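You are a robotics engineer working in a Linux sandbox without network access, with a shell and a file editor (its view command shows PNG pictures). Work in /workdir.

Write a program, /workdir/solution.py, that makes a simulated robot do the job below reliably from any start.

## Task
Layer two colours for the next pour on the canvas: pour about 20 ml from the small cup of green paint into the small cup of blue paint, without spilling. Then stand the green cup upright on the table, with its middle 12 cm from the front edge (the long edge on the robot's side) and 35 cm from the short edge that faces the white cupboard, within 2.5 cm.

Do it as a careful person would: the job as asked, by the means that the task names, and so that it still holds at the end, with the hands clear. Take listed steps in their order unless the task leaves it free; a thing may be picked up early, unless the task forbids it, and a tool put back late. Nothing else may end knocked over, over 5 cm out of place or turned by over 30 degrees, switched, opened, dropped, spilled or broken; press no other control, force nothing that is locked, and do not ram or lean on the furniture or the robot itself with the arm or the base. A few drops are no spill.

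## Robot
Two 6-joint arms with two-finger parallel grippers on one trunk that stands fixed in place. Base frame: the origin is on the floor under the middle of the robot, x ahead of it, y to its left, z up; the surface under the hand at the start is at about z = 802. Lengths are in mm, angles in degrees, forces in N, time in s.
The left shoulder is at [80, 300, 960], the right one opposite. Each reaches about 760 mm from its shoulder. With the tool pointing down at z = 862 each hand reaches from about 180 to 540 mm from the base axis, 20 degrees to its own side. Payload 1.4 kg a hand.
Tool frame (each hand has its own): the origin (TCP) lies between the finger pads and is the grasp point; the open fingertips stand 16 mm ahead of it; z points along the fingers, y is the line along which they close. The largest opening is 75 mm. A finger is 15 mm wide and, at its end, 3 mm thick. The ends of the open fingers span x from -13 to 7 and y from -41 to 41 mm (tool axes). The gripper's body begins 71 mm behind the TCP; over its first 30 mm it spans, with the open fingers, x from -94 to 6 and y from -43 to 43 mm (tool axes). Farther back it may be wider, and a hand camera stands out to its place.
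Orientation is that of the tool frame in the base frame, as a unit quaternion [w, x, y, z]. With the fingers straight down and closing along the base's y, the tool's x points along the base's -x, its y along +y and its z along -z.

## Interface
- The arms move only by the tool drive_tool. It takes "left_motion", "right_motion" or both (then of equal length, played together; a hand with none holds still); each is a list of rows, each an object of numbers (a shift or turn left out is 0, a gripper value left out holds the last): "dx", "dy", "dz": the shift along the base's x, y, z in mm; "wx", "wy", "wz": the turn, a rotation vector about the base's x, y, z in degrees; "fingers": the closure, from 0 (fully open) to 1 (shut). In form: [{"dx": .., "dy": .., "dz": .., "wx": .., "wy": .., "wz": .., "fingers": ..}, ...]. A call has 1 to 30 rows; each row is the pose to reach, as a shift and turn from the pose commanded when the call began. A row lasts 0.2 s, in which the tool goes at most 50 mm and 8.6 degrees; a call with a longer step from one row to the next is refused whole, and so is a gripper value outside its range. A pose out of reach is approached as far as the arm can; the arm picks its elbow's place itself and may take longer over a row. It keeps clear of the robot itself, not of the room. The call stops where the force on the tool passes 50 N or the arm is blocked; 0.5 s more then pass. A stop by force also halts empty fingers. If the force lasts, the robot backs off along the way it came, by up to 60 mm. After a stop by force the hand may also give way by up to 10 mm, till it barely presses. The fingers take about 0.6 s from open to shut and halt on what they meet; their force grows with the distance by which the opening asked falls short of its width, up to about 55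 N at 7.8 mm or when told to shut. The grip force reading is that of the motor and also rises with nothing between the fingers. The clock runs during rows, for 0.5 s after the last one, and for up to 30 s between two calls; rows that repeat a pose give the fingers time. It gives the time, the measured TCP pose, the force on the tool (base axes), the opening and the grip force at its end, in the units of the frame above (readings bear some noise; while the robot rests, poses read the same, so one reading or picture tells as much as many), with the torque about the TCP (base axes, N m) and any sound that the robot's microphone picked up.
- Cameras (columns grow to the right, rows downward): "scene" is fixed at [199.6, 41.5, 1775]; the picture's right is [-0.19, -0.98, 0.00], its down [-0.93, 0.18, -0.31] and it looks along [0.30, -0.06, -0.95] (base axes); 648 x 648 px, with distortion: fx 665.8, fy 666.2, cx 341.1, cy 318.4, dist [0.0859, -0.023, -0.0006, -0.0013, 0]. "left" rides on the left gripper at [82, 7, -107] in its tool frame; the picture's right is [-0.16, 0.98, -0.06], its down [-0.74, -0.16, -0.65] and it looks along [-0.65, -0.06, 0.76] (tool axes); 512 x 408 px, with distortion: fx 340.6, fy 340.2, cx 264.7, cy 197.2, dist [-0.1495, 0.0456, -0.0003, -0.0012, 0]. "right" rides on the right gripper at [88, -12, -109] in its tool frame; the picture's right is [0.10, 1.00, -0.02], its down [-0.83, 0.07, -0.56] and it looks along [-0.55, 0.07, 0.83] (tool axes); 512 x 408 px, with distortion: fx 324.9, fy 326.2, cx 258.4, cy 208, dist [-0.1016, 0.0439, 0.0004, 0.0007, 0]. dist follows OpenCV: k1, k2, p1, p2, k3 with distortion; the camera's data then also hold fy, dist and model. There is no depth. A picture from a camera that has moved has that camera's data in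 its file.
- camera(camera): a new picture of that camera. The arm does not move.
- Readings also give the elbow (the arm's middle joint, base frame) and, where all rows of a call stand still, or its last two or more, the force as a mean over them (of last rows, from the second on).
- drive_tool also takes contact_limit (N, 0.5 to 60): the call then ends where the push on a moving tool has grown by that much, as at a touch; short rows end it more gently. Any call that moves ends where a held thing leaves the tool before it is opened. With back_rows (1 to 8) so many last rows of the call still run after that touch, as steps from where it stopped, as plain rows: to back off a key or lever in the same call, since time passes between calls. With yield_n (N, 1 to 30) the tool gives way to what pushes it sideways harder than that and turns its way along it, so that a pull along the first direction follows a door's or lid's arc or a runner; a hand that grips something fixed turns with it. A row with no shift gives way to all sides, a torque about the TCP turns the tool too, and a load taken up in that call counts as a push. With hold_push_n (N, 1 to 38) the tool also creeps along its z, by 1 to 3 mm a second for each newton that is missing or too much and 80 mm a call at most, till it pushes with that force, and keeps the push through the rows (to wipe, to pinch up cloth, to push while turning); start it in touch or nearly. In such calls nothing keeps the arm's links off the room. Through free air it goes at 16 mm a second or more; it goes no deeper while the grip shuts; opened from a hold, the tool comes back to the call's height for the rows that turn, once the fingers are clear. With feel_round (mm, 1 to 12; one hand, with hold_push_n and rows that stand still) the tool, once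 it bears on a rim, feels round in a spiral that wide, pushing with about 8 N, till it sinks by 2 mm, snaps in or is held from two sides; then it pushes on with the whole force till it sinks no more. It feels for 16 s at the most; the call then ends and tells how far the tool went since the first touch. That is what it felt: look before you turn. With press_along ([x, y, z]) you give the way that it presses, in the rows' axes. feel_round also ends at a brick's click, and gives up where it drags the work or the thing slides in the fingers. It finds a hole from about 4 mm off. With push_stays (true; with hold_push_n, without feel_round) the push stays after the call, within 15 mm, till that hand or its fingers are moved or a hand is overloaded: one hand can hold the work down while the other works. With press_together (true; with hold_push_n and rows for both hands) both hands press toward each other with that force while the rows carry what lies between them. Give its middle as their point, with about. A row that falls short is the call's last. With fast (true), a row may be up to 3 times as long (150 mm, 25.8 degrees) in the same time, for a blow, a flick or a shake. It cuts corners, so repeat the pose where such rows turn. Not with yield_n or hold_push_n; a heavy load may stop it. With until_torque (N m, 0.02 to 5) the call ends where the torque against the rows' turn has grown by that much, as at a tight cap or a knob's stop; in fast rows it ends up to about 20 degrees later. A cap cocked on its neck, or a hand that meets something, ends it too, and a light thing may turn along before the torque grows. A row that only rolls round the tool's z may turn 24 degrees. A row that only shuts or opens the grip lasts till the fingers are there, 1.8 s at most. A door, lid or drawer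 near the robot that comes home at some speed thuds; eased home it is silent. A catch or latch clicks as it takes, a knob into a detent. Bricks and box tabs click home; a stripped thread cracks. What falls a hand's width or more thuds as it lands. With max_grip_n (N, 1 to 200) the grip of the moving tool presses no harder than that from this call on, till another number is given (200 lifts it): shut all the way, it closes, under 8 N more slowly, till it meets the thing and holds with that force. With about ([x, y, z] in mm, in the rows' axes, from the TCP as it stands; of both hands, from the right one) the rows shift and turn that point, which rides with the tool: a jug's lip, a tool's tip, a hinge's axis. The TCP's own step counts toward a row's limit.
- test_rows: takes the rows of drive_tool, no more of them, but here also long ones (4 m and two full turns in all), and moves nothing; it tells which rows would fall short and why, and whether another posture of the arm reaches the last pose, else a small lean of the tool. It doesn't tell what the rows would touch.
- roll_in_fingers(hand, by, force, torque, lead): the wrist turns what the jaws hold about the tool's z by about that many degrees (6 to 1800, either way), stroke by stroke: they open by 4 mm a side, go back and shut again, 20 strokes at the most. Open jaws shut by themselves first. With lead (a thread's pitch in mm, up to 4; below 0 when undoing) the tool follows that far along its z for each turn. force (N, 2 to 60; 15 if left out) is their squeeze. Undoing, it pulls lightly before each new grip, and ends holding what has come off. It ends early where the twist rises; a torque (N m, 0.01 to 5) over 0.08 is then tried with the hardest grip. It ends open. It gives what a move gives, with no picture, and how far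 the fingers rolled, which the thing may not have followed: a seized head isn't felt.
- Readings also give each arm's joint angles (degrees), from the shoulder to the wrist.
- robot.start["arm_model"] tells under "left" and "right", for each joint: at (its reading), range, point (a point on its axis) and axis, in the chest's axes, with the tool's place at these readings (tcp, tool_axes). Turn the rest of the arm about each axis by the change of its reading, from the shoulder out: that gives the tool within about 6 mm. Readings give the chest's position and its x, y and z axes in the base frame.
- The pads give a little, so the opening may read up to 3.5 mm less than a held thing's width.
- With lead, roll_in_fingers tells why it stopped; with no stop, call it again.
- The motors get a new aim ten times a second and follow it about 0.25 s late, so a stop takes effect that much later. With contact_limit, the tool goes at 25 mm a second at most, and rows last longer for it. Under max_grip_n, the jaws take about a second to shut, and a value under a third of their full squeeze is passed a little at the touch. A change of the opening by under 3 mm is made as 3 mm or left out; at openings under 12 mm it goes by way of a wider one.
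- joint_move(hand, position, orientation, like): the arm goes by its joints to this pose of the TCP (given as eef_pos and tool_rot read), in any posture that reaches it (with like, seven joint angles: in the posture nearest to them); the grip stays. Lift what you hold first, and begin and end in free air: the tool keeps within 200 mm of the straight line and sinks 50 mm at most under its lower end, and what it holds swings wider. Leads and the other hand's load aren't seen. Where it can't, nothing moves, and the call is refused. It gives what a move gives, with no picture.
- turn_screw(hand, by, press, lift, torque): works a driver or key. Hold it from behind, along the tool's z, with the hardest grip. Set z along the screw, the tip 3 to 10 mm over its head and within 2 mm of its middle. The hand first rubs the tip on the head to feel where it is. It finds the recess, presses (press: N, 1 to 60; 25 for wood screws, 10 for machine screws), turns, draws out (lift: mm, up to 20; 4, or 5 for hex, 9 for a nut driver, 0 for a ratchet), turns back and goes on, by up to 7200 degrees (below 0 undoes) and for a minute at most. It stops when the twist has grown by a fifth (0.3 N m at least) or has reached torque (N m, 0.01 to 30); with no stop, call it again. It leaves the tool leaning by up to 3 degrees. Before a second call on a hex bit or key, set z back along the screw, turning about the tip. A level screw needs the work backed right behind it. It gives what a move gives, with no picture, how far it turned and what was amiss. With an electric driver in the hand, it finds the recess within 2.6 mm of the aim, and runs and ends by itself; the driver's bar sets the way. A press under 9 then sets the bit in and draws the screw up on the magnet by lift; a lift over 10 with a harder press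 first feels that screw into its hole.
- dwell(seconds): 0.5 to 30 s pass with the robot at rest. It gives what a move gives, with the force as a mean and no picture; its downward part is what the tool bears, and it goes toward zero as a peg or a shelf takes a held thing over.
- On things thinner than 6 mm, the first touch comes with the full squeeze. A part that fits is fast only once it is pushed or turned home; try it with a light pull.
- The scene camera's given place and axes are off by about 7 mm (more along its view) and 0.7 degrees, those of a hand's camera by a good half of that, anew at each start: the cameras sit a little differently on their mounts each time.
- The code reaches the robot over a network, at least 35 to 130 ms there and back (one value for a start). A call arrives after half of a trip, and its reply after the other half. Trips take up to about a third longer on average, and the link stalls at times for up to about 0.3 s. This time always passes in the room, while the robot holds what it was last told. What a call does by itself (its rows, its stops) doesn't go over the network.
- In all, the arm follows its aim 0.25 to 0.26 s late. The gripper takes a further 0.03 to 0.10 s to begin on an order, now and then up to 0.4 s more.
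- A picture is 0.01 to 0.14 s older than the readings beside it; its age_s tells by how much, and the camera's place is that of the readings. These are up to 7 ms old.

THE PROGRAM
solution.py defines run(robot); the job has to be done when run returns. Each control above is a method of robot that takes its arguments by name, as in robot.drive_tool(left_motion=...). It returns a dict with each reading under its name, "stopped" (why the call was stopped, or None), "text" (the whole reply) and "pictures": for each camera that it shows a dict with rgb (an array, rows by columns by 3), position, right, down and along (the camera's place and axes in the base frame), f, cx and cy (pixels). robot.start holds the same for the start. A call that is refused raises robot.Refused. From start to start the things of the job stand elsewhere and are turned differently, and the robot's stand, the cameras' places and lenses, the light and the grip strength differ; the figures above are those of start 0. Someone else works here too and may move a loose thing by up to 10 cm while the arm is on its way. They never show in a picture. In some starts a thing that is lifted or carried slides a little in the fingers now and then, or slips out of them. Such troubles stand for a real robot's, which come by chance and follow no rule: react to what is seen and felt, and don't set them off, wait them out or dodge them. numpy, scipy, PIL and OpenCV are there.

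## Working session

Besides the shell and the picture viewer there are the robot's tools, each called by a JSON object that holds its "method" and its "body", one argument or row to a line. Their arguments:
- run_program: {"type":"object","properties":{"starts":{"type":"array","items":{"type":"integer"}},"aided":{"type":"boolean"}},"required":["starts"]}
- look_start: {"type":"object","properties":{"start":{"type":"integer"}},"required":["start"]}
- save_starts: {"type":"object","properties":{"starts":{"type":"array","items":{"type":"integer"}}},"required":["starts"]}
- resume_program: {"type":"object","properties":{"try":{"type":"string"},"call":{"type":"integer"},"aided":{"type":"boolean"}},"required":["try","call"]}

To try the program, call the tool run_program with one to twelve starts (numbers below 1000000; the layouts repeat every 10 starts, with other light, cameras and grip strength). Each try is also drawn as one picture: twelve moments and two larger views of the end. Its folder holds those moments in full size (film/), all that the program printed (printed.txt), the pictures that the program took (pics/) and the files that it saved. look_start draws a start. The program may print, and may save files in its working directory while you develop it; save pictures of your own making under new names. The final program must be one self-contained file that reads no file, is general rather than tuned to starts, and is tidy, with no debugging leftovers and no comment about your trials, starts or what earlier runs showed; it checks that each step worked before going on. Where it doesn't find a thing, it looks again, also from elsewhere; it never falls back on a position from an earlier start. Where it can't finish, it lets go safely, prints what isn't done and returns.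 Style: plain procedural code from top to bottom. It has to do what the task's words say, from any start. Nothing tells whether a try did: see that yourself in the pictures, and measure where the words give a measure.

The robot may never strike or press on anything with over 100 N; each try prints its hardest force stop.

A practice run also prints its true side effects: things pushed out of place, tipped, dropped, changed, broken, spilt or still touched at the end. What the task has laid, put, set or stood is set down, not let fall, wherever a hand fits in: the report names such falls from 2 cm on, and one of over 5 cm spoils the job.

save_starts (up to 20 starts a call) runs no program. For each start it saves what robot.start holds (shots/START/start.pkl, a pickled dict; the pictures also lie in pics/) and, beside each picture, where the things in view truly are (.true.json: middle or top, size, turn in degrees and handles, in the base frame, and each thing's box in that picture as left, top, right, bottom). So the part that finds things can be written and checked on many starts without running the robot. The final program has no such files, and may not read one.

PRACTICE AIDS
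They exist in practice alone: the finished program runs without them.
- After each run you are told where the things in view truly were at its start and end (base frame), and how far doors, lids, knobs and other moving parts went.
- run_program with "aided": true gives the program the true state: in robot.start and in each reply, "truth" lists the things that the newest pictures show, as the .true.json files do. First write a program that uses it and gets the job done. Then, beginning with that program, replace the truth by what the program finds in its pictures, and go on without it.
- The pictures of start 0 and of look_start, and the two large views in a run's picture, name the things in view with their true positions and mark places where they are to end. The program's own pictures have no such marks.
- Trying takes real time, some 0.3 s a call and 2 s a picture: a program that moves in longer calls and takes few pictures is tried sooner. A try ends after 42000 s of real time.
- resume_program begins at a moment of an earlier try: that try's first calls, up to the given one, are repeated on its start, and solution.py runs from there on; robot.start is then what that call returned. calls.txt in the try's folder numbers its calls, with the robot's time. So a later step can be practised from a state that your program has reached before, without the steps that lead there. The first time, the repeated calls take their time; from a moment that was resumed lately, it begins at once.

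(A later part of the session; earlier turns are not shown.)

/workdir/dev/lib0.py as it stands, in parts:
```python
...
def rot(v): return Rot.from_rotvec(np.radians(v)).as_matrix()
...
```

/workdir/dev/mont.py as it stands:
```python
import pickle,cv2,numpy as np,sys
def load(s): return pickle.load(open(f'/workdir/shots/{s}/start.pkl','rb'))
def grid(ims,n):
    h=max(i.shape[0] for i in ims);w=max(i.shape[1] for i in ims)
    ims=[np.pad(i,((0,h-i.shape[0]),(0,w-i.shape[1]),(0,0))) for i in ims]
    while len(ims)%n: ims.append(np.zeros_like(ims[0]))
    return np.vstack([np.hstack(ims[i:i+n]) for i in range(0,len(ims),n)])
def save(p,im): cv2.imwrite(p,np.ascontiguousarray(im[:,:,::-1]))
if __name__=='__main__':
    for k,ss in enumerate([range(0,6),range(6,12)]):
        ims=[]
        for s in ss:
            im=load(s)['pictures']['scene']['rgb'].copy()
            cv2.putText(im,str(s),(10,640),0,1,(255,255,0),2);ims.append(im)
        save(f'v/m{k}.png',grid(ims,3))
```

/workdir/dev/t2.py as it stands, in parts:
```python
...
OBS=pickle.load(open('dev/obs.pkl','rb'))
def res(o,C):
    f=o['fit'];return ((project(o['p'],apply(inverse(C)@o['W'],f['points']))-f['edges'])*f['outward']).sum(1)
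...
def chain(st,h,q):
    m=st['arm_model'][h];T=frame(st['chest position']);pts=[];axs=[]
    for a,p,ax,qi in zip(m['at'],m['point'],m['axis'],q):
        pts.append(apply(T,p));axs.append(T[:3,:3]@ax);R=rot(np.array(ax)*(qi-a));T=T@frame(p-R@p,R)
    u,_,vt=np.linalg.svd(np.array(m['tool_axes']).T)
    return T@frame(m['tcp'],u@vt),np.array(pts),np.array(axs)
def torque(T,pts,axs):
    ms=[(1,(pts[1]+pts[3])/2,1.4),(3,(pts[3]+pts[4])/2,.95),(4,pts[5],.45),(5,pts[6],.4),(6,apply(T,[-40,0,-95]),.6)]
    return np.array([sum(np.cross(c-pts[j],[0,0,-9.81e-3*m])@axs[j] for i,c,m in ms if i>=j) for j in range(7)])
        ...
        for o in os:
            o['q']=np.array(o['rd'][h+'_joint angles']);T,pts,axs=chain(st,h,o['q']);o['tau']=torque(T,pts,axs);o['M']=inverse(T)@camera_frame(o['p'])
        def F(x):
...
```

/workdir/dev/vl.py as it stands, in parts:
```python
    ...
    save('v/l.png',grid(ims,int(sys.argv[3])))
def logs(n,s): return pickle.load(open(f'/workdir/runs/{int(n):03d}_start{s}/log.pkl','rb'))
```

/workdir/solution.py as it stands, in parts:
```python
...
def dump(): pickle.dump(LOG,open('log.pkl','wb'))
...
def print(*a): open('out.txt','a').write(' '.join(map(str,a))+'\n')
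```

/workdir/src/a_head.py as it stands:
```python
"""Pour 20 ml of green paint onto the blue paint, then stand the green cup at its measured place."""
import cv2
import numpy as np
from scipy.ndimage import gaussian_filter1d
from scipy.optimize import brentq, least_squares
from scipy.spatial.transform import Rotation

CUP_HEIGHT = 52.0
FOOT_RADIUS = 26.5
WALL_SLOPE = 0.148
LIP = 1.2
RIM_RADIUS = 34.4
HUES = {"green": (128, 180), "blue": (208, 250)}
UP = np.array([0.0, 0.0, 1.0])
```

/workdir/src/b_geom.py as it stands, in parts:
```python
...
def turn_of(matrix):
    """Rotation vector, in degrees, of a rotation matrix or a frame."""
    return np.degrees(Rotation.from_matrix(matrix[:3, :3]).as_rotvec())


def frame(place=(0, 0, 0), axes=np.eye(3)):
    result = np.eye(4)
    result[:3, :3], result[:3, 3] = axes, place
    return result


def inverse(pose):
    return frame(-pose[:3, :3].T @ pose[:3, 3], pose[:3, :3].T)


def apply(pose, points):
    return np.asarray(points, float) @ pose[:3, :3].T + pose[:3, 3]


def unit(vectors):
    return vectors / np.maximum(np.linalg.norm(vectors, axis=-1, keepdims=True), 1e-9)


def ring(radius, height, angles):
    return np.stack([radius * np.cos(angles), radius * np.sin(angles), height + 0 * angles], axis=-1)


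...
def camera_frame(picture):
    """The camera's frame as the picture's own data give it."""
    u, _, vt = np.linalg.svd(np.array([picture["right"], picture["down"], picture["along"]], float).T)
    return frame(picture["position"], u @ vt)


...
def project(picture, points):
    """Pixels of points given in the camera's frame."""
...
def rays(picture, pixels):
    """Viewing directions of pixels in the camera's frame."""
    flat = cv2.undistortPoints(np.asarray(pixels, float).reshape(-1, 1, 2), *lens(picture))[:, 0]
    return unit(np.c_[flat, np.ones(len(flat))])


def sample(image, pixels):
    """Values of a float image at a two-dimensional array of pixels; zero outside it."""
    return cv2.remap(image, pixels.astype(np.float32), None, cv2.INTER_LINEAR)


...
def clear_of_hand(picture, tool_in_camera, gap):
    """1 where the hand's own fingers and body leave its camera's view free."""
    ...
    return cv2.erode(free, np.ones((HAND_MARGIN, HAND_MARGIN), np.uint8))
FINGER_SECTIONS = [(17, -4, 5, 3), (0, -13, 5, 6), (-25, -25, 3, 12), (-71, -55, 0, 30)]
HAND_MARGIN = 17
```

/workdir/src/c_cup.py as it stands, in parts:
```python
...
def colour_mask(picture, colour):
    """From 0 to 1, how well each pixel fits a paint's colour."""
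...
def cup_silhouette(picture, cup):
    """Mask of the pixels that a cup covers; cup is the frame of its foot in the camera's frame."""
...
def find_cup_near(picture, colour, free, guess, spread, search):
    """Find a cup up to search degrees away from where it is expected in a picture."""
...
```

```bash
cd /workdir; cat > dev/t5.py <<'E'
import sys,time;sys.path.insert(0,'dev')
from t2 import *
sig={'cart':[10,3,3,2.5,0,0],'cart+lin':[10,3,3,2.5,3,0],'joint+tool':[0,0,3,2.5,0,1.5],'all':[10,3,3,2.5,3,1.5]}
for model,sg in sig.items():
  print(model);sg=np.repeat(sg,[3,3,3,3,9,6])
  for s in [0,1,4,5]:
    st=load(s)
    for h in ['left','right']:
        os=[o for o in OBS if o['s']==s and o['h']==h and o['fit']['whole']>.6]
        for o in os:
            o['q']=np.array(o['rd'][h+'_joint angles']);T,pts,axs=chain(st,h,o['q']);o['T']=T;o['M']=inverse(T)@camera_frame(o['p'])
        pm=np.mean([o['T'][:3,3] for o in os],0)
        def F(y):
            r=[];x=y*sg
            for o in os:
                q=o['q'].copy();q[idx]+=x[21:];T=chain(st,h,q)[0] if sg[-1] else o['T']
                T=frame(T[:3,3]+x[:3]+x[12:21].reshape(3,3)@(T[:3,3]-pm)/100,rot(x[3:6])@T[:3,:3]@rot(x[6:9]))
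                r.append(res(o,T@frame(x[9:12])@o['M'])/5)
            return np.r_[np.concatenate(r),y]
        r=least_squares(F,np.zeros(27),method='lm');x=(r.x*sg).round(1);print(s,h[0],round(r.fun[:-27].std()*5,2),x[:3],x[3:6],x[6:9],x[9:12],x[21:] if sg[-1] else '')
E
python3 dev/t5.py | tail -n +3
```

```text
cart
0 l 4.97 [ -1.8  21.3 -19.3] [-4.5  9.   7.1] [1.9 1.9 7.6] [-8.6  0.9  2.2] 
0 r 2.69 [-0.8  8.4 -1. ] [-5.6 -2.3  2. ] [0.8 0.1 4.4] [ 6.6 -3.6 -2.1] 
1 l 5.79 [10.4  9.5  3.1] [ 5.9  6.6 -3.6] [-0.3 -3.  -5.5] [12.4 -7.5 11.9] 
1 r 4.11 [ 8.3 -7.6 -2.7] [-5.1  2.5  5. ] [ 2.3 -1.2  4.2] [ 4.7  0.7 -2.1] 
4 l 1.73 [-0.8 -1.3 -1.4] [ 2.5 -0.5 -1.2] [-1.5 -0.3 -0.7] [-2.7  3.2 -0.6] 
4 r 3.26 [ -2.5   8.  -14.1] [ 4.8 -4.6 -1.2] [-2.   0.2 -3. ] [-0.6 -0.6 -6.3] 
5 l 2.98 [ 0.7  1.3 -2.8] [ 2.4  0.6 -0.5] [-1.  -0.1  2.4] [ 2.9 -2.3  7. ] 
5 r 2.16 [-6.2 10.1 -3.4] [-1.  -3.  -1.6] [-2.  -0.6  0.7] [-6.5 -0.7 -0.5] 
cart+lin
0 l 2.93 [  4.1   5.8 -10.5] [0.9 7.9 3.9] [ 1.  -0.8  4.4] [6.9 3.6 1.7] 
0 r 1.52 [-1.9  0.3 -3. ] [-4.1 -2.9  2.1] [0.6 0.6 4.5] [ 1.8 -0.4 -1.3] 
1 l 2.4 [ 11.2   6.7 -12.9] [ 3.7  4.6 -2.4] [-0.  -0.9 -3.2] [ 5.1 -1.2  1.8] 
1 r 1.8 [ 1.9 -7.1 -3.4] [-3.7  1.  -0. ] [ 0.7 -0.7  0.1] [-0.2  0.2  6.5] 
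4 l 1.3 [ 2.8  0.2 -5.2] [ 1.   0.1 -0.8] [-1.3 -0.4 -0.2] [-2.3  4.  -4.7] 
4 r 2.22 [-4.7 13.1 -8.9] [ 1.8 -4.6 -1.8] [-2.7  0.8 -2.7] [ -0.7  -3.  -10.7] 
5 l 1.64 [ 2.7 -1.3 -6.3] [1.9 1.  0. ] [-0.8  0.   2.8] [ 1.6 -0.1  4. ] 
5 r 1.51 [-5.3  8.5 -5.4] [-0.6 -3.6 -1. ] [-1.6 -0.2  1.6] [-7.1  1.7 -0.9] 
joint+tool
0 l 3.43 [0. 0. 0.] [0. 0. 0.] [-1.5  0.6  0.8] [-8.7  3.1 -2. ] [-1.   3.1 -2.2  5.2 -1.1 -1. ]
0 r 1.33 [0. 0. 0.] [0. 0. 0.] [0.2 0.  1.3] [ 3.8  0.7 -1.8] [ 1.3  0.   0.5 -0.3  4.1  0.5]
1 l 3.11 [0. 0. 0.] [0. 0. 0.] [ 1.3  1.  -0.3] [-9.1 -0.6 10.5] [-0.1  2.2 -3.1  5.9  1.8  0.3]
1 r 2.95 [0. 0. 0.] [0. 0. 0.] [-0.7 -0.4  1.2] [-1.1 -5.5  4.5] [ 0.6  1.1 -1.6  3.   2.7 -1.2]
4 l 1.26 [0. 0. 0.] [0. 0. 0.] [-0.4 -0.3 -0.4] [-4.   3.7 -0.4] [ 0.6 -0.1  0.7 -0.3  1.9 -0.9]
4 r 2.75 [0. 0. 0.] [0. 0. 0.] [ 0.1 -1.5 -2.7] [ 6.8  3.5 -3.8] [ 0.4  0.3  0.3 -2.7 -0.7  0.2]
5 l 1.8 [0. 0. 0.] [0. 0. 0.] [-0.2  0.1  2.4] [-1.1 -0.7  7.7] [ 0.4  1.2 -1.5  2.2  1.4 -0.4]
5 r 1.81 [0. 0. 0.] [0. 0. 0.] [ 1.  -0.7 -0.9] [-3.6  8.5 -0. ] [ 0.4 -0.   0.2 -1.3  0.5  2.2]
all
0 l 2.05 [18.7 -5.3 -4.5] [-2.3 -1.3 -0.2] [-1.5  0.   0.1] [0.1 2.4 1.5] [-1.   2.5 -3.6  9.5 -1.2 -0.9]
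0 r 0.8 [ 0.6  3.  -5.2] [-0.7 -1.4  0.6] [-0.2  0.4  1.8] [ 1.4  0.1 -4.4] [0.8 0.  0.1 0.5 3.2 0.5]
1 l 1.52 [19.3  0.3 -7.7] [-0.5 -1.8 -1. ] [ 0.7 -0.6 -1. ] [-2.7 -1.1  1.8] [ 0.1  2.9 -3.8  8.1  1.   0.6]
1 r 1.55 [2.3 1.1 0.2] [ 0.4  1.6 -1.4] [ 0.2 -1.  -2.2] [0.5 1.  1.5] [ 0.1  2.2 -2.8  2.8  3.  -0. ]
4 l 1.04 [2.8 0.  5.3] [-0.7 -0.1 -0.5] [-0.5 -0.6 -0.5] [-2.5  3.1 -1.9] [ 0.7  0.5  1.  -0.6  2.4 -0.7]
4 r 1.81 [-18.6   6.3  -4.4] [-0.9  1.  -0.1] [-0.2 -0.6 -2.3] [ 5.3  2.7 -3. ] [-0.5 -0.1  0.5 -4.7 -0.1 -0.2]
5 l 1.5 [ 6.2 -3.6  0.3] [ 0.  -1.4 -0. ] [-0.4  0.   2.5] [-0.9 -0.8  3.4] [ 0.2  1.5 -1.2  2.7  0.9 -0.3]
5 r 1.05 [-8.9  1.2 -2.6] [-0.9 -1.6 -1. ] [-0.5 -0.1  0.3] [-5.   4.3  0.2] [ 0.4  0.4 -0.1 -2.   0.3  1.2]
```

```bash
cd /workdir; cat > dev/t6.py <<'E'
import sys,time;sys.path.insert(0,'dev')
from t2 import *
sig={'joint+base':[4,30,0,2.5,.3,0,0],'sep':[4,0,2,2.5,.3,0,0],'joint+base+grav':[4,30,0,2.5,.3,.5,0],'links':[4,3,0,2.5,.3,0,15]}
for model,sg in sig.items():
  print(model);sg=np.repeat(sg,[6,3,6,3,3,6,12]).astype(float);act=sg>0
  for s in [0,1,4]:
    st=load(s)
    for h in ['left','right']:
        os=[o for o in OBS if o['s']==s and o['h']==h and o['fit']['whole']>.6]
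        for o in os:
            o['q']=np.array(o['rd'][h+'_joint angles']);T,pts,axs=chain(st,h,o['q']);o['T']=T;o['M']=inverse(T)@camera_frame(o['p']);o['tau']=torque(T,pts,axs)
            o['J']=np.radians(np.cross(axs,T[:3,3]-pts))[idx].T
            fr=lambda a,b:np.array([unit(b-a),axs[1],np.cross(unit(b-a),axs[1])]).T
            o['L']=np.hstack([fr(pts[0],pts[1]),fr(pts[1],pts[3]),fr(pts[3],pts[4]),fr(pts[4],pts[5])])
        def F(y):
            r=[];x=np.zeros(len(sg));x[act]=y*sg[act]
            for o in os:
                q=o['q'].copy();q[idx]+=x[:6]+x[21:27]*o['tau'][idx];T=chain(st,h,q)[0]
                T=frame(x[6:9]+o['J']@x[9:15]+o['L']@x[27:])@T
                r.append(res(o,T@frame(x[15:18])@o['M']@frame([0,0,0],rot(x[18:21])))/5)
            return np.r_[np.concatenate(r),y]
        r=least_squares(F,np.zeros(act.sum()),method='lm');x=(r.x*sg[act]).round(1);print(s,h[0],round(r.fun[:-act.sum()].std()*5,2),' '.join(map(str,x)))
E
python3 dev/t6.py | tail -n +3
```

```text
joint+base
0 l 2.44 0.5 1.5 -5.1 11.6 -0.7 -0.7 27.1 2.8 -16.9 3.3 1.2 3.3 -1.3 0.9 0.6
0 r 0.93 1.9 0.4 -0.7 1.3 3.9 2.1 7.9 -4.7 -3.7 2.5 2.2 -5.6 0.1 -0.3 -0.3
1 l 1.8 0.4 0.3 -5.1 11.1 0.6 1.1 22.9 1.6 -25.2 -1.4 -0.6 8.6 -1.4 -0.2 -0.1
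1 r 2.03 1.2 0.9 -4.0 7.0 1.9 0.4 19.5 -3.0 -16.8 -2.5 1.7 -1.2 -0.6 -0.5 -0.5
4 l 1.16 1.0 -0.0 0.6 0.0 1.9 -0.3 4.1 2.1 1.5 -1.8 2.8 -0.7 -0.5 0.5 0.2
4 r 2.4 -0.6 1.8 3.1 -7.9 -0.8 -2.8 -18.0 1.4 25.9 5.5 3.0 2.2 -0.6 0.2 0.0
sep
0 l 3.02 -4.3 3.1 -4.4 7.4 -1.7 -4.2 4.3 -0.4 2.2 -2.3 3.4 -4.6 -10.4 1.7 -0.1 1.1 -0.5 -0.5
0 r 1.31 0.8 -1.0 1.0 0.1 4.1 1.3 0.7 1.1 -0.5 -0.3 0.4 -0.2 3.7 -0.8 -1.6 -0.1 0.1 0.1
1 l 2.99 -0.2 0.6 -0.9 5.6 -0.0 0.8 0.3 1.6 -2.5 0.4 5.3 1.5 -8.2 -6.3 10.5 0.6 -0.1 0.1
1 r 2.92 1.3 -0.9 -0.1 3.1 2.1 0.6 -1.0 2.1 -1.4 0.1 0.8 -2.1 -1.9 -2.0 4.6 -0.2 -0.1 0.0
4 l 1.26 0.6 -0.1 0.2 0.2 1.7 -0.5 -0.0 -0.0 0.4 -0.5 0.4 -0.9 -3.4 2.3 -0.0 -0.2 0.4 0.2
4 r 2.4 2.7 -0.7 -8.9 5.2 0.5 -0.1 -3.1 1.2 9.8 -8.3 -4.1 0.3 2.8 2.3 -4.1 -0.1 -0.1 -0.1
joint+base+grav
0 l 1.98 1.0 -2.8 -1.1 11.6 -0.3 0.3 31.8 3.6 -35.4 -0.0 0.7 3.3 -0.3 0.9 0.6 0.0 0.2 -0.8 2.1 -1.1 -0.0
0 r 0.89 1.6 -2.3 -0.1 1.9 4.0 1.9 8.5 0.1 -15.3 1.8 1.5 -6.0 0.1 -0.2 -0.2 0.0 0.1 0.0 -0.1 0.1 -0.0
1 l 1.36 0.3 -3.0 3.2 9.6 0.7 0.7 27.0 -1.1 -36.0 -5.3 -0.4 3.6 -0.6 -0.3 -0.2 0.0 0.1 -1.2 1.7 -0.6 -0.0
1 r 1.68 -0.1 -8.1 4.3 6.2 1.8 -0.6 19.9 14.9 -38.7 -1.5 0.4 -4.1 -0.8 -0.3 -0.3 0.0 0.4 -0.7 -0.1 0.3 -0.0
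4 l 1.13 0.9 -1.1 0.9 0.0 2.0 -0.4 3.5 1.6 -4.3 -3.3 3.1 -0.6 -0.2 0.4 0.2 0.0 0.0 -0.1 0.5 -0.1 0.0
4 r 2.11 -2.3 -5.5 8.6 -4.4 -0.8 -3.7 -17.3 27.8 -3.7 6.3 2.0 -1.5 -1.0 0.3 0.2 0.0 0.2 -0.6 -1.2 0.7 -0.1
links
0 l 1.91 0.8 -1.6 4.5 3.1 -0.4 0.1 12.8 2.4 -1.5 -1.9 1.4 12.6 0.0 0.8 0.5 -21.3 2.0 -44.3 -0.2 2.0 -8.9 -12.4 2.0 36.1 -25.5 2.0 6.2
0 r 0.87 1.5 0.1 -0.8 1.1 4.1 1.9 8.3 1.0 -0.3 1.9 1.1 -6.1 0.0 -0.2 -0.2 -7.5 0.1 0.1 -0.1 0.1 0.4 -1.0 0.1 -1.4 -0.1 0.1 -2.3
1 l 1.45 0.3 0.0 -0.4 5.2 0.7 0.6 19.8 0.3 -1.4 -7.0 -0.7 8.2 -0.2 -0.2 -0.2 -33.5 0.1 -13.3 5.1 0.1 -1.2 -3.3 0.1 18.0 -7.5 0.1 3.5
1 r 1.66 0.4 -0.0 0.8 2.1 1.5 -0.1 17.2 10.1 -0.9 -2.0 2.3 -3.7 -0.5 -0.5 -0.5 -30.1 -1.5 10.9 12.7 -1.5 -4.1 -0.2 -1.5 12.4 3.1 -1.5 -0.9
4 l 1.11 0.8 0.4 -1.8 1.7 2.0 -0.5 3.4 0.7 -0.3 -3.4 3.8 -0.2 -0.2 0.3 0.1 -8.2 -0.2 -2.2 -0.2 -0.2 2.0 0.1 -0.2 -5.7 -4.1 -0.2 4.1
4 r 1.95 -0.5 -1.8 3.2 -4.6 -0.9 -2.9 -11.0 8.8 0.7 5.6 1.7 -4.2 -0.8 0.4 0.3 18.6 -0.8 0.0 18.0 -0.8 -1.7 -9.5 -0.8 -5.6 3.3 -0.8 -31.5
```

```bash
cd /workdir; python3 - <<'E'
s=open('src/b_geom.py').read()
s=s[:s.index('FINGER_SECTIONS = [')]
open('src/b_geom.py','w').write(s)
open('src/a_head.py','a').write('''TABLE_NOMINAL = 802.0
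SIDES = {"left": 1, "right": -1}
JOINTS = [0, 1, 3, 4, 5, 6]
FINGER_SECTIONS = [(17, -4, 5, 3), (0, -13, 5, 6), (-25, -25, 3, 12), (-71, -55, 0, 30)]
FINGERTIP = (5.0, 1.5, 16.0)
HAND_MARGIN = 9
OPENING = 75.0
ARM_ERROR_SPREAD = np.array([1.0, 2.0, 3.0, 5.0, 2.5, 2.5, 15.0, 12.0, 15.0])


class Unfinished(Exception):
    """A step could not be done."""
''')
E
cat >> src/c_cup.py <<'E'


def on_plane(picture, camera, pixels, height):
    """Where the viewing rays of pixels meet a level plane."""
    directions = rays(picture, pixels) @ camera[:3, :3].T
    return camera[:3, 3] + directions * (height - camera[2, 3]) / np.minimum(directions[:, 2:], -0.05)


def find_cup_anywhere(picture, camera, free, colour, table, spread):
    """Find the cup of a colour that stands upright on the table, among all patches of that colour."""
    mask = colour_mask(picture, colour)
    patches = cv2.morphologyEx((mask * free > 0.5).astype(np.uint8), cv2.MORPH_OPEN, np.ones((5, 5), np.uint8))
    _, _, stats, middles = cv2.connectedComponentsWithStats(patches)
    best, best_score = None, 0.5
    for area, middle in zip(stats[1:, cv2.CC_STAT_AREA], middles[1:]):
        foot = on_plane(picture, camera, middle, table + 0.6 * CUP_HEIGHT)[0] - UP * 0.6 * CUP_HEIGHT
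        guess = inverse(camera) @ frame(foot)
        if not 0.45 < area / max(cup_silhouette(picture, guess).sum(), 1) < 2.2:
            continue
        fit = find_cup_near(picture, colour, free, guess, spread, 2)
        if fit:
            shape = cup_silhouette(picture, fit["cup"])
            inner = cv2.erode(shape, np.ones((5, 5), np.uint8)) * free > 0
            outer = cv2.dilate(shape, np.ones((13, 13), np.uint8)) > cv2.dilate(shape, np.ones((7, 7), np.uint8))
            score = fit["whole"] * mask[inner].mean() ** 2 * (1 - 0.5 * mask[outer].mean())
            if score > best_score:
                best, best_score = fit, score
    return best
E
cat > src/e_arm.py <<'E'


# ---------------------------------------------------------------- the arms

def tool_axes(heading, pitch):
    """Axes of a tool that points along a heading, pitch degrees below the level, and closes level."""
    return rot([0, 0, heading]) @ rot([0, pitch + 90, 0])


def joints(state, hand):
    return np.array(state["now"][hand + "_joint angles"], float)[JOINTS]


def forward(state, hand, angles):
    """The tool's frame that the motors report at these joint angles."""
    model = state["start"]["arm_model"][hand]
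    pose = frame(state["start"]["chest position"])
    for joint, angle in zip(JOINTS, angles):
        turn = rot(np.multiply(model["axis"][joint], angle - model["at"][joint]))
        pose = pose @ frame(model["point"][joint] - turn @ model["point"][joint], turn)
    return pose @ frame(model["tcp"], np.transpose(model["tool_axes"]))


def true_tool(state, hand, angles=None, errors=None):
    """The tool's frame with the arm's estimated errors (joint offsets and a shift) taken into account."""
    angles = joints(state, hand) if angles is None else angles
    errors = state["errors"][hand] if errors is None else errors
    return frame(errors[6:]) @ forward(state, hand, angles + errors[:6])


def solve_joints(state, hand, target, guess=None):
    """Joint readings that bring the tool truly to a frame, and by how much it would fall short."""
    low, high = np.array([[-80, -30, 28, -79, 12, -108], [80, 105, 160, 79, 168, 108]], float)

    def misses(angles):
        pose = true_tool(state, hand, angles)
        return np.r_[pose[:3, 3] - target[:3, 3], 200 * (pose[:3, :3] - target[:3, :3]).ravel()]

    guess = np.array([20, 40, 80, 20, 90, 0], float) if guess is None else guess
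    solution = least_squares(misses, np.clip(guess, low + 1, high - 1), bounds=(low, high), xtol=1e-4, ftol=1e-3)
    return solution.x, np.linalg.norm(solution.fun)


def drive(state, hand, rows, **options):
    state["now"] = state["robot"].drive_tool(**{hand + "_motion": rows}, **options)
    return state["now"]["stopped"]


def row_of(shift, turn):
    return dict(zip(("dx", "dy", "dz", "wx", "wy", "wz"), map(float, np.r_[shift, turn])))


def move(state, hand, target, pace=1.0, corrections=0, **options):
    """Ease the tool along a line to a true frame and take out its lag. Gives why it was stopped, if it was."""
    goal = forward(state, hand, solve_joints(state, hand, target)[0])
    for attempt in range(corrections + 1):
        here = forward(state, hand, joints(state, hand))
        shift, turn = goal[:3, 3] - here[:3, 3], turn_of(goal @ inverse(here))
        if attempt and np.linalg.norm(shift) < 1.5 and np.linalg.norm(turn) < 0.5:
            break
        count = int(np.hypot(np.linalg.norm(shift) / 30, np.linalg.norm(turn) / 5) / pace) + 2
        shares = np.r_[(1 - np.cos(np.linspace(0, np.pi, count + 1))) / 2, 1]
        for first in range(0, count + 1, 30):
            rows = [row_of(shift * share, turn * share) for share in shares[first + 1:first + 31] - shares[first]]
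            if drive(state, hand, rows, **options):
                return state["now"]["stopped"]
    return None


def set_gap(state, hand, gap, **options):
    drive(state, hand, [{"fingers": float(1 - gap / OPENING)}] * 3, **options)


# ---------------------------------------------------------------- looking and calibrating

def look(state, name):
    """A new picture, with the camera's best known frame and the part of the view that is free."""
    picture = state["robot"].camera(camera=name)["pictures"][name]
    if name == "scene":
        return picture, camera_frame(picture), np.ones(picture["rgb"].shape[:2], np.float32)
    mount = state["mounts"][name]
    return picture, true_tool(state, name) @ mount, clear_of_hand(picture, inverse(mount), state["now"][name + "_finger_gap"])


def find_fingertip(picture, tip, root):
    """Pixel of a dark finger's end against a light background, from the expected pixels of its end and root."""
    grey = cv2.GaussianBlur(picture["rgb"].astype(np.float32).max(axis=2), (0, 0), 0.7)
    along = unit(tip - root)
    around = tip + ring(22, 0, np.linspace(0, 2 * np.pi, 24))[:, :2]
    light, dark = np.median(sample(grey, around[None])), sample(grey, root[None, None])[0, 0]
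    if light < 1.7 * dark:
        return None
    _, labels = cv2.connectedComponents((grey < (light + dark) / 2).astype(np.uint8))
    pixels = np.argwhere(labels == labels[int(root[1]), int(root[0])])[:, ::-1]
    pixels = pixels[np.linalg.norm(pixels - tip, axis=1) < 45]
    if len(pixels) < 50:
        return None
    end = pixels[np.argsort(pixels @ along)[-8:]].mean(axis=0)
    return end if np.linalg.norm(end - tip) < 35 else None


def calibrate_mount(state, hand):
    """Hold the open fingers up against the light and correct the camera's seat from where it sees their ends."""
    mount = state["mounts"][hand]
    for pitch in (0, 14, -10, 24):
        move(state, hand, frame([480, 300 * SIDES[hand], TABLE_NOMINAL + 290], tool_axes(0, pitch)))
        picture = look(state, hand)[0]
        half = state["now"][hand + "_finger_gap"] / 2
        tips = np.array([np.add(FINGERTIP, [0, half, 0]) * [1, side, 1] for side in (-1, 1)])
        roots = np.array([[-8, side * (half + 4), -25] for side in (-1, 1)])
        seen = [find_fingertip(picture, *project(picture, apply(inverse(mount), pair))) for pair in zip(tips, roots)]
        if any(pixel is None for pixel in seen):
            continue

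        def misses(x):
            pixels = project(picture, apply(inverse(frame(x[:3]) @ mount @ frame(axes=rot(x[3:]))), tips))
            return np.r_[(pixels - seen).ravel(), x[:3] / 3.0, x[3:] / 0.3]

        solution = least_squares(misses, np.zeros(6))
        note("mount", hand, pitch, solution.x, solution.cost)
        if solution.cost < 15:
            state["mounts"][hand] = frame(solution.x[:3]) @ mount @ frame(axes=rot(solution.x[3:]))
            return
    raise Unfinished(f"the {hand} camera did not see its own fingertips")


def calibrate_arm(state, hand):
    """Estimate the arm's errors from all its camera's sightings of cups that stood at known places."""
    def misses(errors):
        parts = [errors / ARM_ERROR_SPREAD]
        for angles, cup, foot in state["sightings"][hand]:
            camera = true_tool(state, hand, angles, errors) @ state["mounts"][hand]
            sight = apply(camera @ cup, UP * CUP_HEIGHT / 2) - camera[:3, 3]
            miss = sight + camera[:3, 3] - foot - UP * CUP_HEIGHT / 2
            distance = np.linalg.norm(sight)
            parts += [np.cross(miss, unit(sight)) / (1 + distance / 200), [miss @ unit(sight) / (1 + (distance / 170) ** 2)],
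                      np.degrees((camera @ cup)[:2, 2]) / (1 + distance / 250)]
        return np.concatenate(parts)

    state["errors"][hand] = least_squares(misses, state["errors"][hand], loss="soft_l1", f_scale=2.0,
                                          x_scale=ARM_ERROR_SPREAD).x
E
cat > dev/dbg.py <<'E'


import pickle
np.set_printoptions(precision=1, suppress=True, linewidth=200)
LOG = []
def note(*a):
    open("out.txt", "a").write(" ".join(f"{x:.2f}" if isinstance(x, (float, np.floating)) else str(x) for x in a) + "\n")
_look = look
def look(state, name):
    r = _look(state, name)
    import sys
    LOG.append(dict(name=name, by=sys._getframe(1).f_code.co_name, picture=r[0], camera=r[1], free=r[2].astype(np.uint8), now={k: v for k, v in state["now"].items() if k != "pictures"},
                    mounts=dict(state["mounts"]), errors=dict(state["errors"]), cups=dict(state.get("cups", {})), held=state.get("held")))
    return r
_drive = drive
def drive(state, hand, rows, **o):
    r = _drive(state, hand, rows, **o)
    if r: note("STOPPED", state["now"]["t"], r)
    for k in state["now"]:
        if "sound" in k or "hear" in k: note("SOUND", state["now"]["t"], state["now"][k])
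    return r
def tr(state, n="green paint cup"):
    t = [x for x in state["now"].get("truth", []) if x["name"] == n]
    return {k: v for k, v in t[0].items() if k not in ("name", "size", "box")} if t else None
_run = run
def run(robot):
    try: _run(robot)
    finally: pickle.dump((LOG, {k: v for k, v in robot.start.items()}), open("log.pkl", "wb"))
E
cat > dev/e3.py <<'E'


def read_tool(r, hand):
    w, x, y, z = r[hand + "_tool_rot"]
    return frame(r[hand + "_eef_pos"], Rotation.from_quat([x, y, z, w]).as_matrix())

def pinch(foot, heading, pitch, side, depth):
    wall = frame(foot, rot([0, 0, heading])) @ frame([0, side * (RIM_RADIUS - 0.5), CUP_HEIGHT], rot([-side * np.degrees(WALL_SLOPE), 0, 0]))
    ahead = depth / np.tan(np.radians(pitch)) / 2 - 2
    return wall @ frame([ahead, 0, -depth], tool_axes(0, pitch)) @ frame([-FINGERTIP[0], 0, -FINGERTIP[2]])

def sight(state, hand, search=12, spread=(30, 6)):
    picture, camera, free = look(state, hand)
    seen = {}
    for colour, foot in state["cups"].items():
        fit = find_cup_near(picture, colour, free, inverse(camera) @ frame(foot), spread, search)
        if fit:
            state["sightings"][hand].append((joints(state, hand), fit["cup"], foot)); seen[colour] = fit
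            note("  pre", colour, (camera @ fit["cup"])[:3, 3] - foot, np.degrees((camera @ fit["cup"])[:2, 2]), fit["share"], fit["whole"])
    calibrate_arm(state, hand)
    camera = true_tool(state, hand) @ state["mounts"][hand]
    out = {c: apply(camera @ f["cup"], UP * 40) - UP * 40 for c, f in seen.items()}
    note("sight", len(LOG) - 1, state["errors"][hand], {c: out[c] - state["cups"][c] for c in out})
    return out

def run(robot):
    st = robot.start
    state = {"robot": robot, "start": st, "now": st, "errors": {h: np.zeros(9) for h in SIDES}, "sightings": {h: [] for h in SIDES},
             "mounts": {h: inverse(read_tool(st, h)) @ camera_frame(st["pictures"][h]) for h in SIDES}, "cups": {}}
    for h in SIDES: calibrate_mount(state, h); move(state, h, frame([330, 330 * SIDES[h], 980], tool_axes(0, 65)))
    picture, camera, free = look(state, "scene")
    for c in HUES:
        f = find_cup_anywhere(picture, camera, free, c, TABLE_NOMINAL, (4, 0.2)); state["cups"][c] = (camera @ f["cup"])[:3, 3]
        note(c, state["cups"][c], tr(state, c + " paint cup"))
    G, B = state["cups"]["green"], state["cups"]["blue"]
    h, side, pitch = "right", -1, 42
    head = np.degrees(np.arctan2(G[1] - 300 * SIDES[h], G[0] - 60)) - 5
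    u = rot([0, 0, head])[:, 0]
    def show(tag):
        look(state, h); r = state["now"]; note(tag, len(LOG) - 1, r["t"], joints(state, h), r[h + "_finger_gap"], r[h + "_gripper_force"], r[h + "_ft_force"], tr(state))
    move(state, h, frame(G - 200 * u + UP * 150, tool_axes(head + 15, 65))); sight(state, h)
    move(state, h, frame(G - 70 * u + UP * 110, tool_axes(head, 60))); g = sight(state, h)["green"]
    move(state, h, frame(UP * 40 - 35 * u) @ pinch(g, head, pitch, side, 16), corrections=1); g = sight(state, h)["green"]
    set_gap(state, h, 30)
    move(state, h, frame(UP * 28) @ pinch(g, head, pitch, side, 16), corrections=1); show("above")
    T = pinch(g, head, pitch, side, 16)
    move(state, h, T, pace=.2, corrections=2); show("down")
    set_gap(state, h, 0, max_grip_n=25); show("shut")
    move(state, "left", frame(B + [-90, 60, 130], tool_axes(-30, 70))); sight(state, "left")
    move(state, h, frame(UP * 20) @ T, pace=.2); show("lift")
    H = inverse(T) @ frame(g, rot([0, 0, head]))
    move(state, h, frame(UP * 70) @ T, pace=.3); show("lift"); look(state, "left")
    head = np.degrees(np.arctan2(B[1] - 300 * SIDES[h], B[0] - 60)) - 15
    def pour(t, z=35): return frame(B + UP * (52 + z), rot([0, 0, head])) @ frame([0, side * 10, 0], rot([side * t, 0, 0])) @ frame([0, side * 35, -52]) @ inverse(H)
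    move(state, h, pour(0, 70), pace=.3); show("over"); look(state, "left")
    for t in (30, 40, 45, 50, 55, 60, 60, 60, 30):
        move(state, h, pour(t), pace=.3, corrections=1); look(state, "left"); show(f"tilt{t}")
    move(state, h, pour(0, 70), pace=.3); show("over"); look(state, "left")
    move(state, h, frame(UP * 70) @ T, pace=.3)
    move(state, h, frame(UP * 10) @ T, pace=.3, corrections=1); show("low")
    move(state, h, frame(UP * -3) @ T, pace=.1); show("set")
    set_gap(state, h, 30); show("open")
    move(state, h, frame(UP * 60) @ T, pace=.3); show("away")
E
cat src/[a-e]_*.py dev/e3.py dev/dbg.py > solution.py; python3 -c "import solution"
```

```text
(no output)
```

{"method": "run_program", "body": {
  "starts": [3],
  "aided": true
}}

```text
start 3: the program crashed; ended at 11 s after 8 calls; force stops 0; side effects: none; picture: runs/004_start3/film.png
truly, at the start (base frame, mm): green paint cup middle [644.0, -19.0, 824.0], turned 36.0 degrees; blue paint cup middle [531.0, 59.0, 824.0], turned 137.0 degrees; painting table middle [840.0, 321.0, 398.0], turned -92.0 degrees; scale tare button middle [586.0, -242.0, 817.0], slid to -0.0 (shut 0.0, open 2.0); scale middle [684.0, -214.0, 807.0], turned -107.0 degrees; sponge middle [688.0, -420.0, 814.0]; wet canvas middle [823.0, 354.0, 815.0], turned -59.0 degrees
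truly, at the end (base frame, mm): green paint cup middle [644.0, -19.0, 824.0], turned 36.0 degrees; blue paint cup middle [531.0, 59.0, 824.0], turned 137.0 degrees; painting table middle [840.0, 321.0, 398.0], turned -92.0 degrees; scale tare button middle [586.0, -242.0, 817.0], slid to -0.0 (shut 0.0, open 2.0); scale middle [684.0, -214.0, 807.0], turned -107.0 degrees; sponge middle [688.0, -420.0, 814.0]
truly, parts that move: scale tare button slides from 0 (shut) to 2 (open) mm: -0 at the start, -0 to -0 on the way, -0 at the end
Traceback (most recent call last):
  File "solution.py", line 488, in run
    try: _run(robot)
         ~~~~^^^^^^^
  File "solution.py", line 428, in run
    for h in SIDES: calibrate_mount(state, h); move(state, h, frame([330, 330 * SIDES[h], 980], tool_axes(0, 65)))
                    ~~~~~~~~~~~~~~~^^^^^^^^^^
  File "solution.py", line 381, in calibrate_mount
    raise Unfinished(f"the {hand} camera did not see its own fingertips")
<run_path>.Unfinished: the left camera did not see its own fingertips
```

```bash
cd /workdir; cat > dev/v.py <<'E'
"""usage: v.py RUN START indices(a,b or a-b) ncols [scale]  -> v/l.png"""
import sys,glob;sys.path.insert(0,'/workdir/dev')
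from mont import *
def L(n,s='*'): return pickle.load(open(glob.glob(f'/workdir/runs/{int(n):03d}_start{s}/log.pkl')[0],'rb'))
def src():
    g={}
    for f in sorted(glob.glob('/workdir/src/*.py')): exec(compile(open(f).read(),f,'exec'),g)
    g['note']=lambda *a:None
    return g
np.set_printoptions(precision=1,suppress=True,linewidth=200)
if __name__=='__main__':
    log=L(sys.argv[1],sys.argv[2])[0];ids=[]
    for t in sys.argv[3].split(','):
        a=list(map(int,t.split('-')));ids+=range(a[0],min(a[-1]+1,len(log)))
    sc=float(sys.argv[5]) if len(sys.argv)>5 else 1;ims=[]
    for i in ids:
        e=log[i];im=e['picture']['rgb']
        im=cv2.resize(im,(408,408),interpolation=cv2.INTER_AREA) if e['name']=='scene' else im[::-1,::-1]
        im=cv2.resize(im,None,fx=sc,fy=sc,interpolation=cv2.INTER_AREA if sc<1 else cv2.INTER_CUBIC);cv2.putText(im,f"{i}{e['name'][0]}",(3,18),0,.6,(255,255,0),2);ims.append(im)
    save('/workdir/v/l.png',grid(ims,int(sys.argv[4])))
E
cat runs/004*/out.txt; python3 dev/v.py 4 3 0-3 4 .6; python3 - <<'E'
import sys;sys.path.insert(0,'dev')
from v import *
for e in L(4)[0]: print(e['now']['left_eef_pos'],e['now']['left_joint angles'])
E
```

```text
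[479.8, 299.6, 1093.0] [0.0, -18.1, 0.0, 138.5, -30.0, 89.8, 0.0]
[478.4, 300.0, 1089.3] [0.0, -16.8, 0.0, 126.1, -5.9, 90.0, 0.0]
[481.5, 300.7, 1096.6] [-0.1, -14.3, 0.0, 146.1, -51.9, 90.0, 0.0]
[478.6, 299.7, 1087.6] [0.0, -12.0, 0.0, 114.0, 12.1, 90.0, 0.0]cat: 'runs/004*/out.txt': No such file or directory
```

View /workdir/v/l.png

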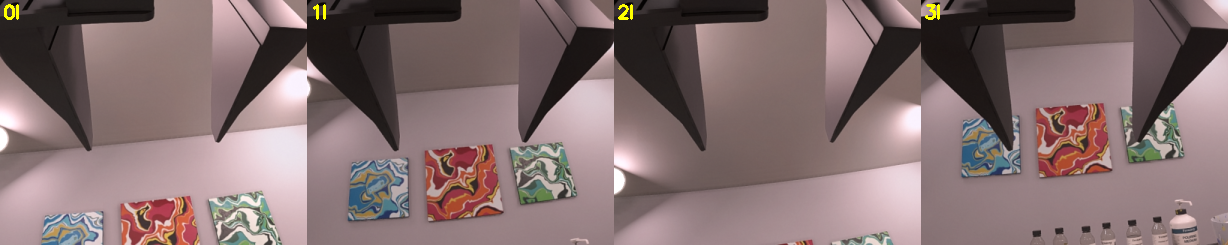

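```bash
cd /workdir; python3 - <<'E'
s=open('src/e_arm.py').read()
a=s.index('    along = unit(tip - root)');b=s.index('def calibrate_mount')
s=s[:a]+'''    near = cv2.circle(np.zeros(grey.shape, np.uint8), (int(tip[0]), int(tip[1])), 50, 1, -1) > 0
    dark, light = np.percentile(grey[near], [1, 50])
    if light < 1.7 * dark:
        return None
    _, labels, stats, _ = cv2.connectedComponentsWithStats((near & (grey < (light + dark) / 2)).astype(np.uint8))
    pixels = np.argwhere(labels == 1 + stats[1:, cv2.CC_STAT_AREA].argmax())[:, ::-1]
    end = pixels[np.argsort(pixels @ (tip - root))[-8:]].mean(axis=0)
    return end if np.linalg.norm(end - tip) < 35 else None


'''+s[b:]
s=s.replace('[[-8, side * (half + 4), -25]','[[3, side * (half + 4), -25]').replace('(0, 14, -10, 24)','(4, -8, 14, -2)')
open('src/e_arm.py','w').write(s)
E
cat src/[a-e]_*.py dev/e3.py dev/dbg.py > solution.py; python3 -c "import solution"
```

```text
(no output)
```

{"method": "run_program", "body": {
  "starts": [3],
  "aided": true
}}

```text
start 3: the program ran to its end; ended at 97 s after 83 calls; force stops 0; side effects: none; picture: runs/005_start3/film.png
truly, at the start (base frame, mm): green paint cup middle [644.0, -19.0, 824.0], turned 36.0 degrees; blue paint cup middle [531.0, 59.0, 824.0], turned 137.0 degrees; painting table middle [840.0, 321.0, 398.0], turned -92.0 degrees; scale tare button middle [586.0, -242.0, 817.0], slid to -0.0 (shut 0.0, open 2.0); scale middle [684.0, -214.0, 807.0], turned -107.0 degrees; sponge middle [688.0, -420.0, 814.0]; wet canvas middle [823.0, 354.0, 815.0], turned -59.0 degrees
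truly, at the end (base frame, mm): green paint cup middle [647.0, -18.0, 824.0], turned 34.0 degrees; blue paint cup middle [531.0, 59.0, 824.0], turned 137.0 degrees; painting table middle [840.0, 321.0, 398.0], turned -92.0 degrees; scale middle [684.0, -214.0, 807.0], turned -107.0 degrees; scale tare button middle [586.0, -242.0, 817.0], slid to -0.0 (shut 0.0, open 2.0); yellow-tipped stir stick middle [885.0, 0.0, 847.0], turned 135.0 degrees; yellow paint cup middle [903.0, -18.0, 824.0], turned -94.0 degrees; clear mixing cup middle [891.0, -172.0, 824.0], turned -97.0 degrees; clear mixing cup middle [896.0, -278.0, 824.0], turned -96.0 degrees; orange-lidded pot middle [843.0, -342.0, 818.0], turned -118.0 degrees; black-tipped stir stick middle [1007.0, -115.0, 843.0], turned -105.0 degrees; red paint cup middle [1004.0, 21.0, 824.0], turned -93.0 degrees; black paint cup middle [1012.0, -94.0, 824.0], turned -93.0 degrees; sponge middle [688.0, -420.0, 814.0]; wet canvas middle [823.0, 354.0, 815.0], turned -59.0 degrees
truly, parts that move: scale tare button slides from 0 (shut) to 2 (open) mm: -0 at the start, -0 to -0 on the way, -0 at the end; orange pot lid turns from 0 (shut) to 130 (open) degrees: -0 at the start, -0 to -0 on the way, -0 at the end
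```

```bash
cd /workdir; cat runs/005*/out.txt; python3 dev/v.py 5 3 3-40 6 .6
```

```text
mount left 4 [-1.4  1.  -0.7 -0.   0.  -0. ] 0.23
mount right 4 [-0.6  3.3  0.3 -0.   0.1  0. ] 0.71
green [656.2 -15.3 806.8] {'centre': [644.0, -19.0, 824.0], 'yaw': 36.0, 'tilt': 0, 'foot_top_z': [798.0, 850.0]}
blue [540.8  60.3 812.9] {'centre': [531.0, 59.0, 824.0], 'yaw': 137.0, 'tilt': 0, 'foot_top_z': [798.0, 850.0]}
  pre green [-18.5   3.9 -21. ] [-0.6 -1.7] 0.75 0.75
  pre blue [-26.9  -5.7 -14.9] [4.3 1.1] 0.97 0.89
sight 3 [-0.2 -0.2 -1.  -1.1  1.3  1.6  3.4  3.8  3.9] {'green': array([ 1.7,  1.2, -1.2]), 'blue': array([-1. , -1.9,  0.8])}
  pre green [-2.  -7.2  6. ] [ 0.8 -0.8] 0.73 0.73
  pre blue [ 2.7 -7.4  1.4] [-0.4 -1.5] 1.00 0.62
sight 4 [ 0.6  0.5 -1.3 -1.3  2.5  3.1  2.9  5.3  7. ] {'green': array([-3.6, -2.2,  3.8]), 'blue': array([ 1.7, -0.9, -1.1])}
  pre green [ 8.8  3.6 -2.4] [-3.9 -2.5] 0.70 0.70
sight 5 [ 0.5  1.   0.6 -3.4  2.8  3.1 -1.4  6.  21. ] {'green': array([ 1.5,  0.1, -1.7])}
above 6 30.30 [19.6 62.7 44.1 26.6 81.1  3.1] 30.10 0.10 [-5.4, -0.7, 0.4] {'centre': [644.0, -19.0, 824.0], 'yaw': 36.0, 'tilt': 0, 'foot_top_z': [798.0, 850.0]}
down 7 35.10 [19.5 64.3 48.8 20.9 81.2  2.4] 30.10 0.10 [-5.1, -0.6, -0.3] {'centre': [644.0, -19.0, 824.0], 'yaw': 36.0, 'tilt': 0, 'foot_top_z': [798.0, 850.0]}
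shut 8 37.90 [19.5 64.3 48.6 21.  81.   2.5] 6.10 26.00 [-5.6, -1.6, 0.6] {'centre': [646.0, -22.0, 824.0], 'yaw': 34.0, 'tilt': 0, 'foot_top_z': [798.0, 851.0]}
  pre green [-11.3  -1.9 -25. ] [-0.2 -3.2] 0.73 0.73
  pre blue [-19.7   6.3 -18.7] [ 3.2 -0.5] 1.00 1.00
sight 9 [-0.2 -0.3 -1.2 -0.3  0.1  1.1  5.6 -1.6  6.3] {'green': array([ 6.6, -6. , -2. ]), 'blue': array([-1.4,  1.7, -0.5])}
lift 10 43.20 [19.7 64.6 45.2 25.6 81.5  2.5] 6.10 25.80 [-5.8, -2.5, -2.4] {'centre': [644.0, -25.0, 832.0], 'yaw': 33.0, 'tilt': 1, 'foot_top_z': [805.0, 859.0]}
lift 11 45.90 [19.5 62.8 34.7 35.9 81.2  2.9] 6.10 26.20 [1.5, 0.2, -0.3] {'centre': [647.0, -23.0, 899.0], 'yaw': 33.0, 'tilt': 1, 'foot_top_z': [872.0, 925.0]}
over 13 49.40 [27.1 38.2 77.3 18.2 86.   6.7] 6.10 25.80 [5.7, 2.7, -1.2] {'centre': [548.0, 8.0, 905.0], 'yaw': 34.0, 'tilt': 1, 'foot_top_z': [878.0, 932.0]}
tilt30 16 55.90 [ 36.7  42.1  72.5  20.6 112.7  -8.9] 6.10 25.90 [-2.1, -1.5, 0.0] {'centre': [550.0, 5.0, 894.0], 'yaw': 33.0, 'tilt': 30, 'foot_top_z': [851.0, 937.0]}
tilt40 18 58.50 [ 36.9  42.5  72.2  20.5 114.   -9.7] 6.10 25.60 [-0.8, -2.5, 0.3] {'centre': [552.0, 3.0, 893.0], 'yaw': 33.0, 'tilt': 32, 'foot_top_z': [850.0, 937.0]}
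tilt45 20 61.40 [ 36.9  42.5  72.2  20.5 114.   -9.7] 6.10 25.40 [-1.2, -1.9, 0.1] {'centre': [552.0, 3.0, 893.0], 'yaw': 33.0, 'tilt': 32, 'foot_top_z': [850.0, 937.0]}
tilt50 22 64.30 [ 36.9  42.5  72.2  20.5 114.   -9.7] 6.10 25.90 [-1.2, -1.6, 0.6] {'centre': [552.0, 3.0, 893.0], 'yaw': 33.0, 'tilt': 32, 'foot_top_z': [850.0, 937.0]}
tilt55 24 67.30 [ 36.9  42.5  72.2  20.5 114.   -9.7] 6.10 25.40 [-0.4, -2.1, 0.0] {'centre': [552.0, 3.0, 893.0], 'yaw': 33.0, 'tilt': 32, 'foot_top_z': [850.0, 937.0]}
tilt60 26 70.40 [ 36.9  42.5  72.2  20.5 114.   -9.7] 6.10 25.90 [-1.4, -1.5, -0.1] {'centre': [552.0, 3.0, 893.0], 'yaw': 33.0, 'tilt': 32, 'foot_top_z': [850.0, 937.0]}
tilt60 28 73.30 [ 36.9  42.5  72.2  20.5 114.   -9.7] 6.10 25.70 [-1.1, -1.8, -0.4] {'centre': [552.0, 3.0, 893.0], 'yaw': 33.0, 'tilt': 32, 'foot_top_z': [850.0, 937.0]}
tilt60 30 76.10 [ 36.9  42.5  72.2  20.5 114.   -9.7] 6.10 25.10 [-1.2, -1.3, -1.3] {'centre': [552.0, 3.0, 893.0], 'yaw': 33.0, 'tilt': 32, 'foot_top_z': [850.0, 937.0]}
tilt30 32 78.80 [ 36.7  42.5  72.1  20.9 113.   -8.7] 6.10 25.90 [1.4, 1.3, 0.6] {'centre': [549.0, 6.0, 892.0], 'yaw': 33.0, 'tilt': 31, 'foot_top_z': [848.0, 935.0]}
over 33 84.10 [27.5 39.4 78.  17.2 86.   7.1] 6.10 25.20 [4.9, 2.6, -1.6] {'centre': [544.0, 13.0, 891.0], 'yaw': 34.0, 'tilt': 1, 'foot_top_z': [864.0, 918.0]}
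low 35 91.30 [19.6 63.5 47.6 22.6 81.2  3.1] 6.10 25.20 [-3.4, -0.6, 0.3] {'centre': [647.0, -22.0, 836.0], 'yaw': 33.0, 'tilt': 1, 'foot_top_z': [809.0, 862.0]}
set 36 93.20 [19.6 64.3 47.8 21.4 81.2  2.6] 6.10 25.70 [-0.6, 0.7, 0.3] {'centre': [649.0, -22.0, 829.0], 'yaw': 33.0, 'tilt': 1, 'foot_top_z': [801.0, 856.0]}
open 37 94.60 [19.6 64.3 47.8 20.5 81.2  2.7] 30.10 0.00 [1.0, 0.4, 1.9] {'centre': [647.0, -18.0, 824.0], 'yaw': 34.0, 'tilt': 0, 'foot_top_z': [798.0, 850.0]}
away 38 97.00 [19.5 64.3 37.9 33.2 81.1  2.6] 30.10 0.10 [-8.1, -2.0, -3.0] {'centre': [647.0, -18.0, 824.0], 'yaw': 34.0, 'tilt': 0, 'foot_top_z': [798.0, 850.0]}
```

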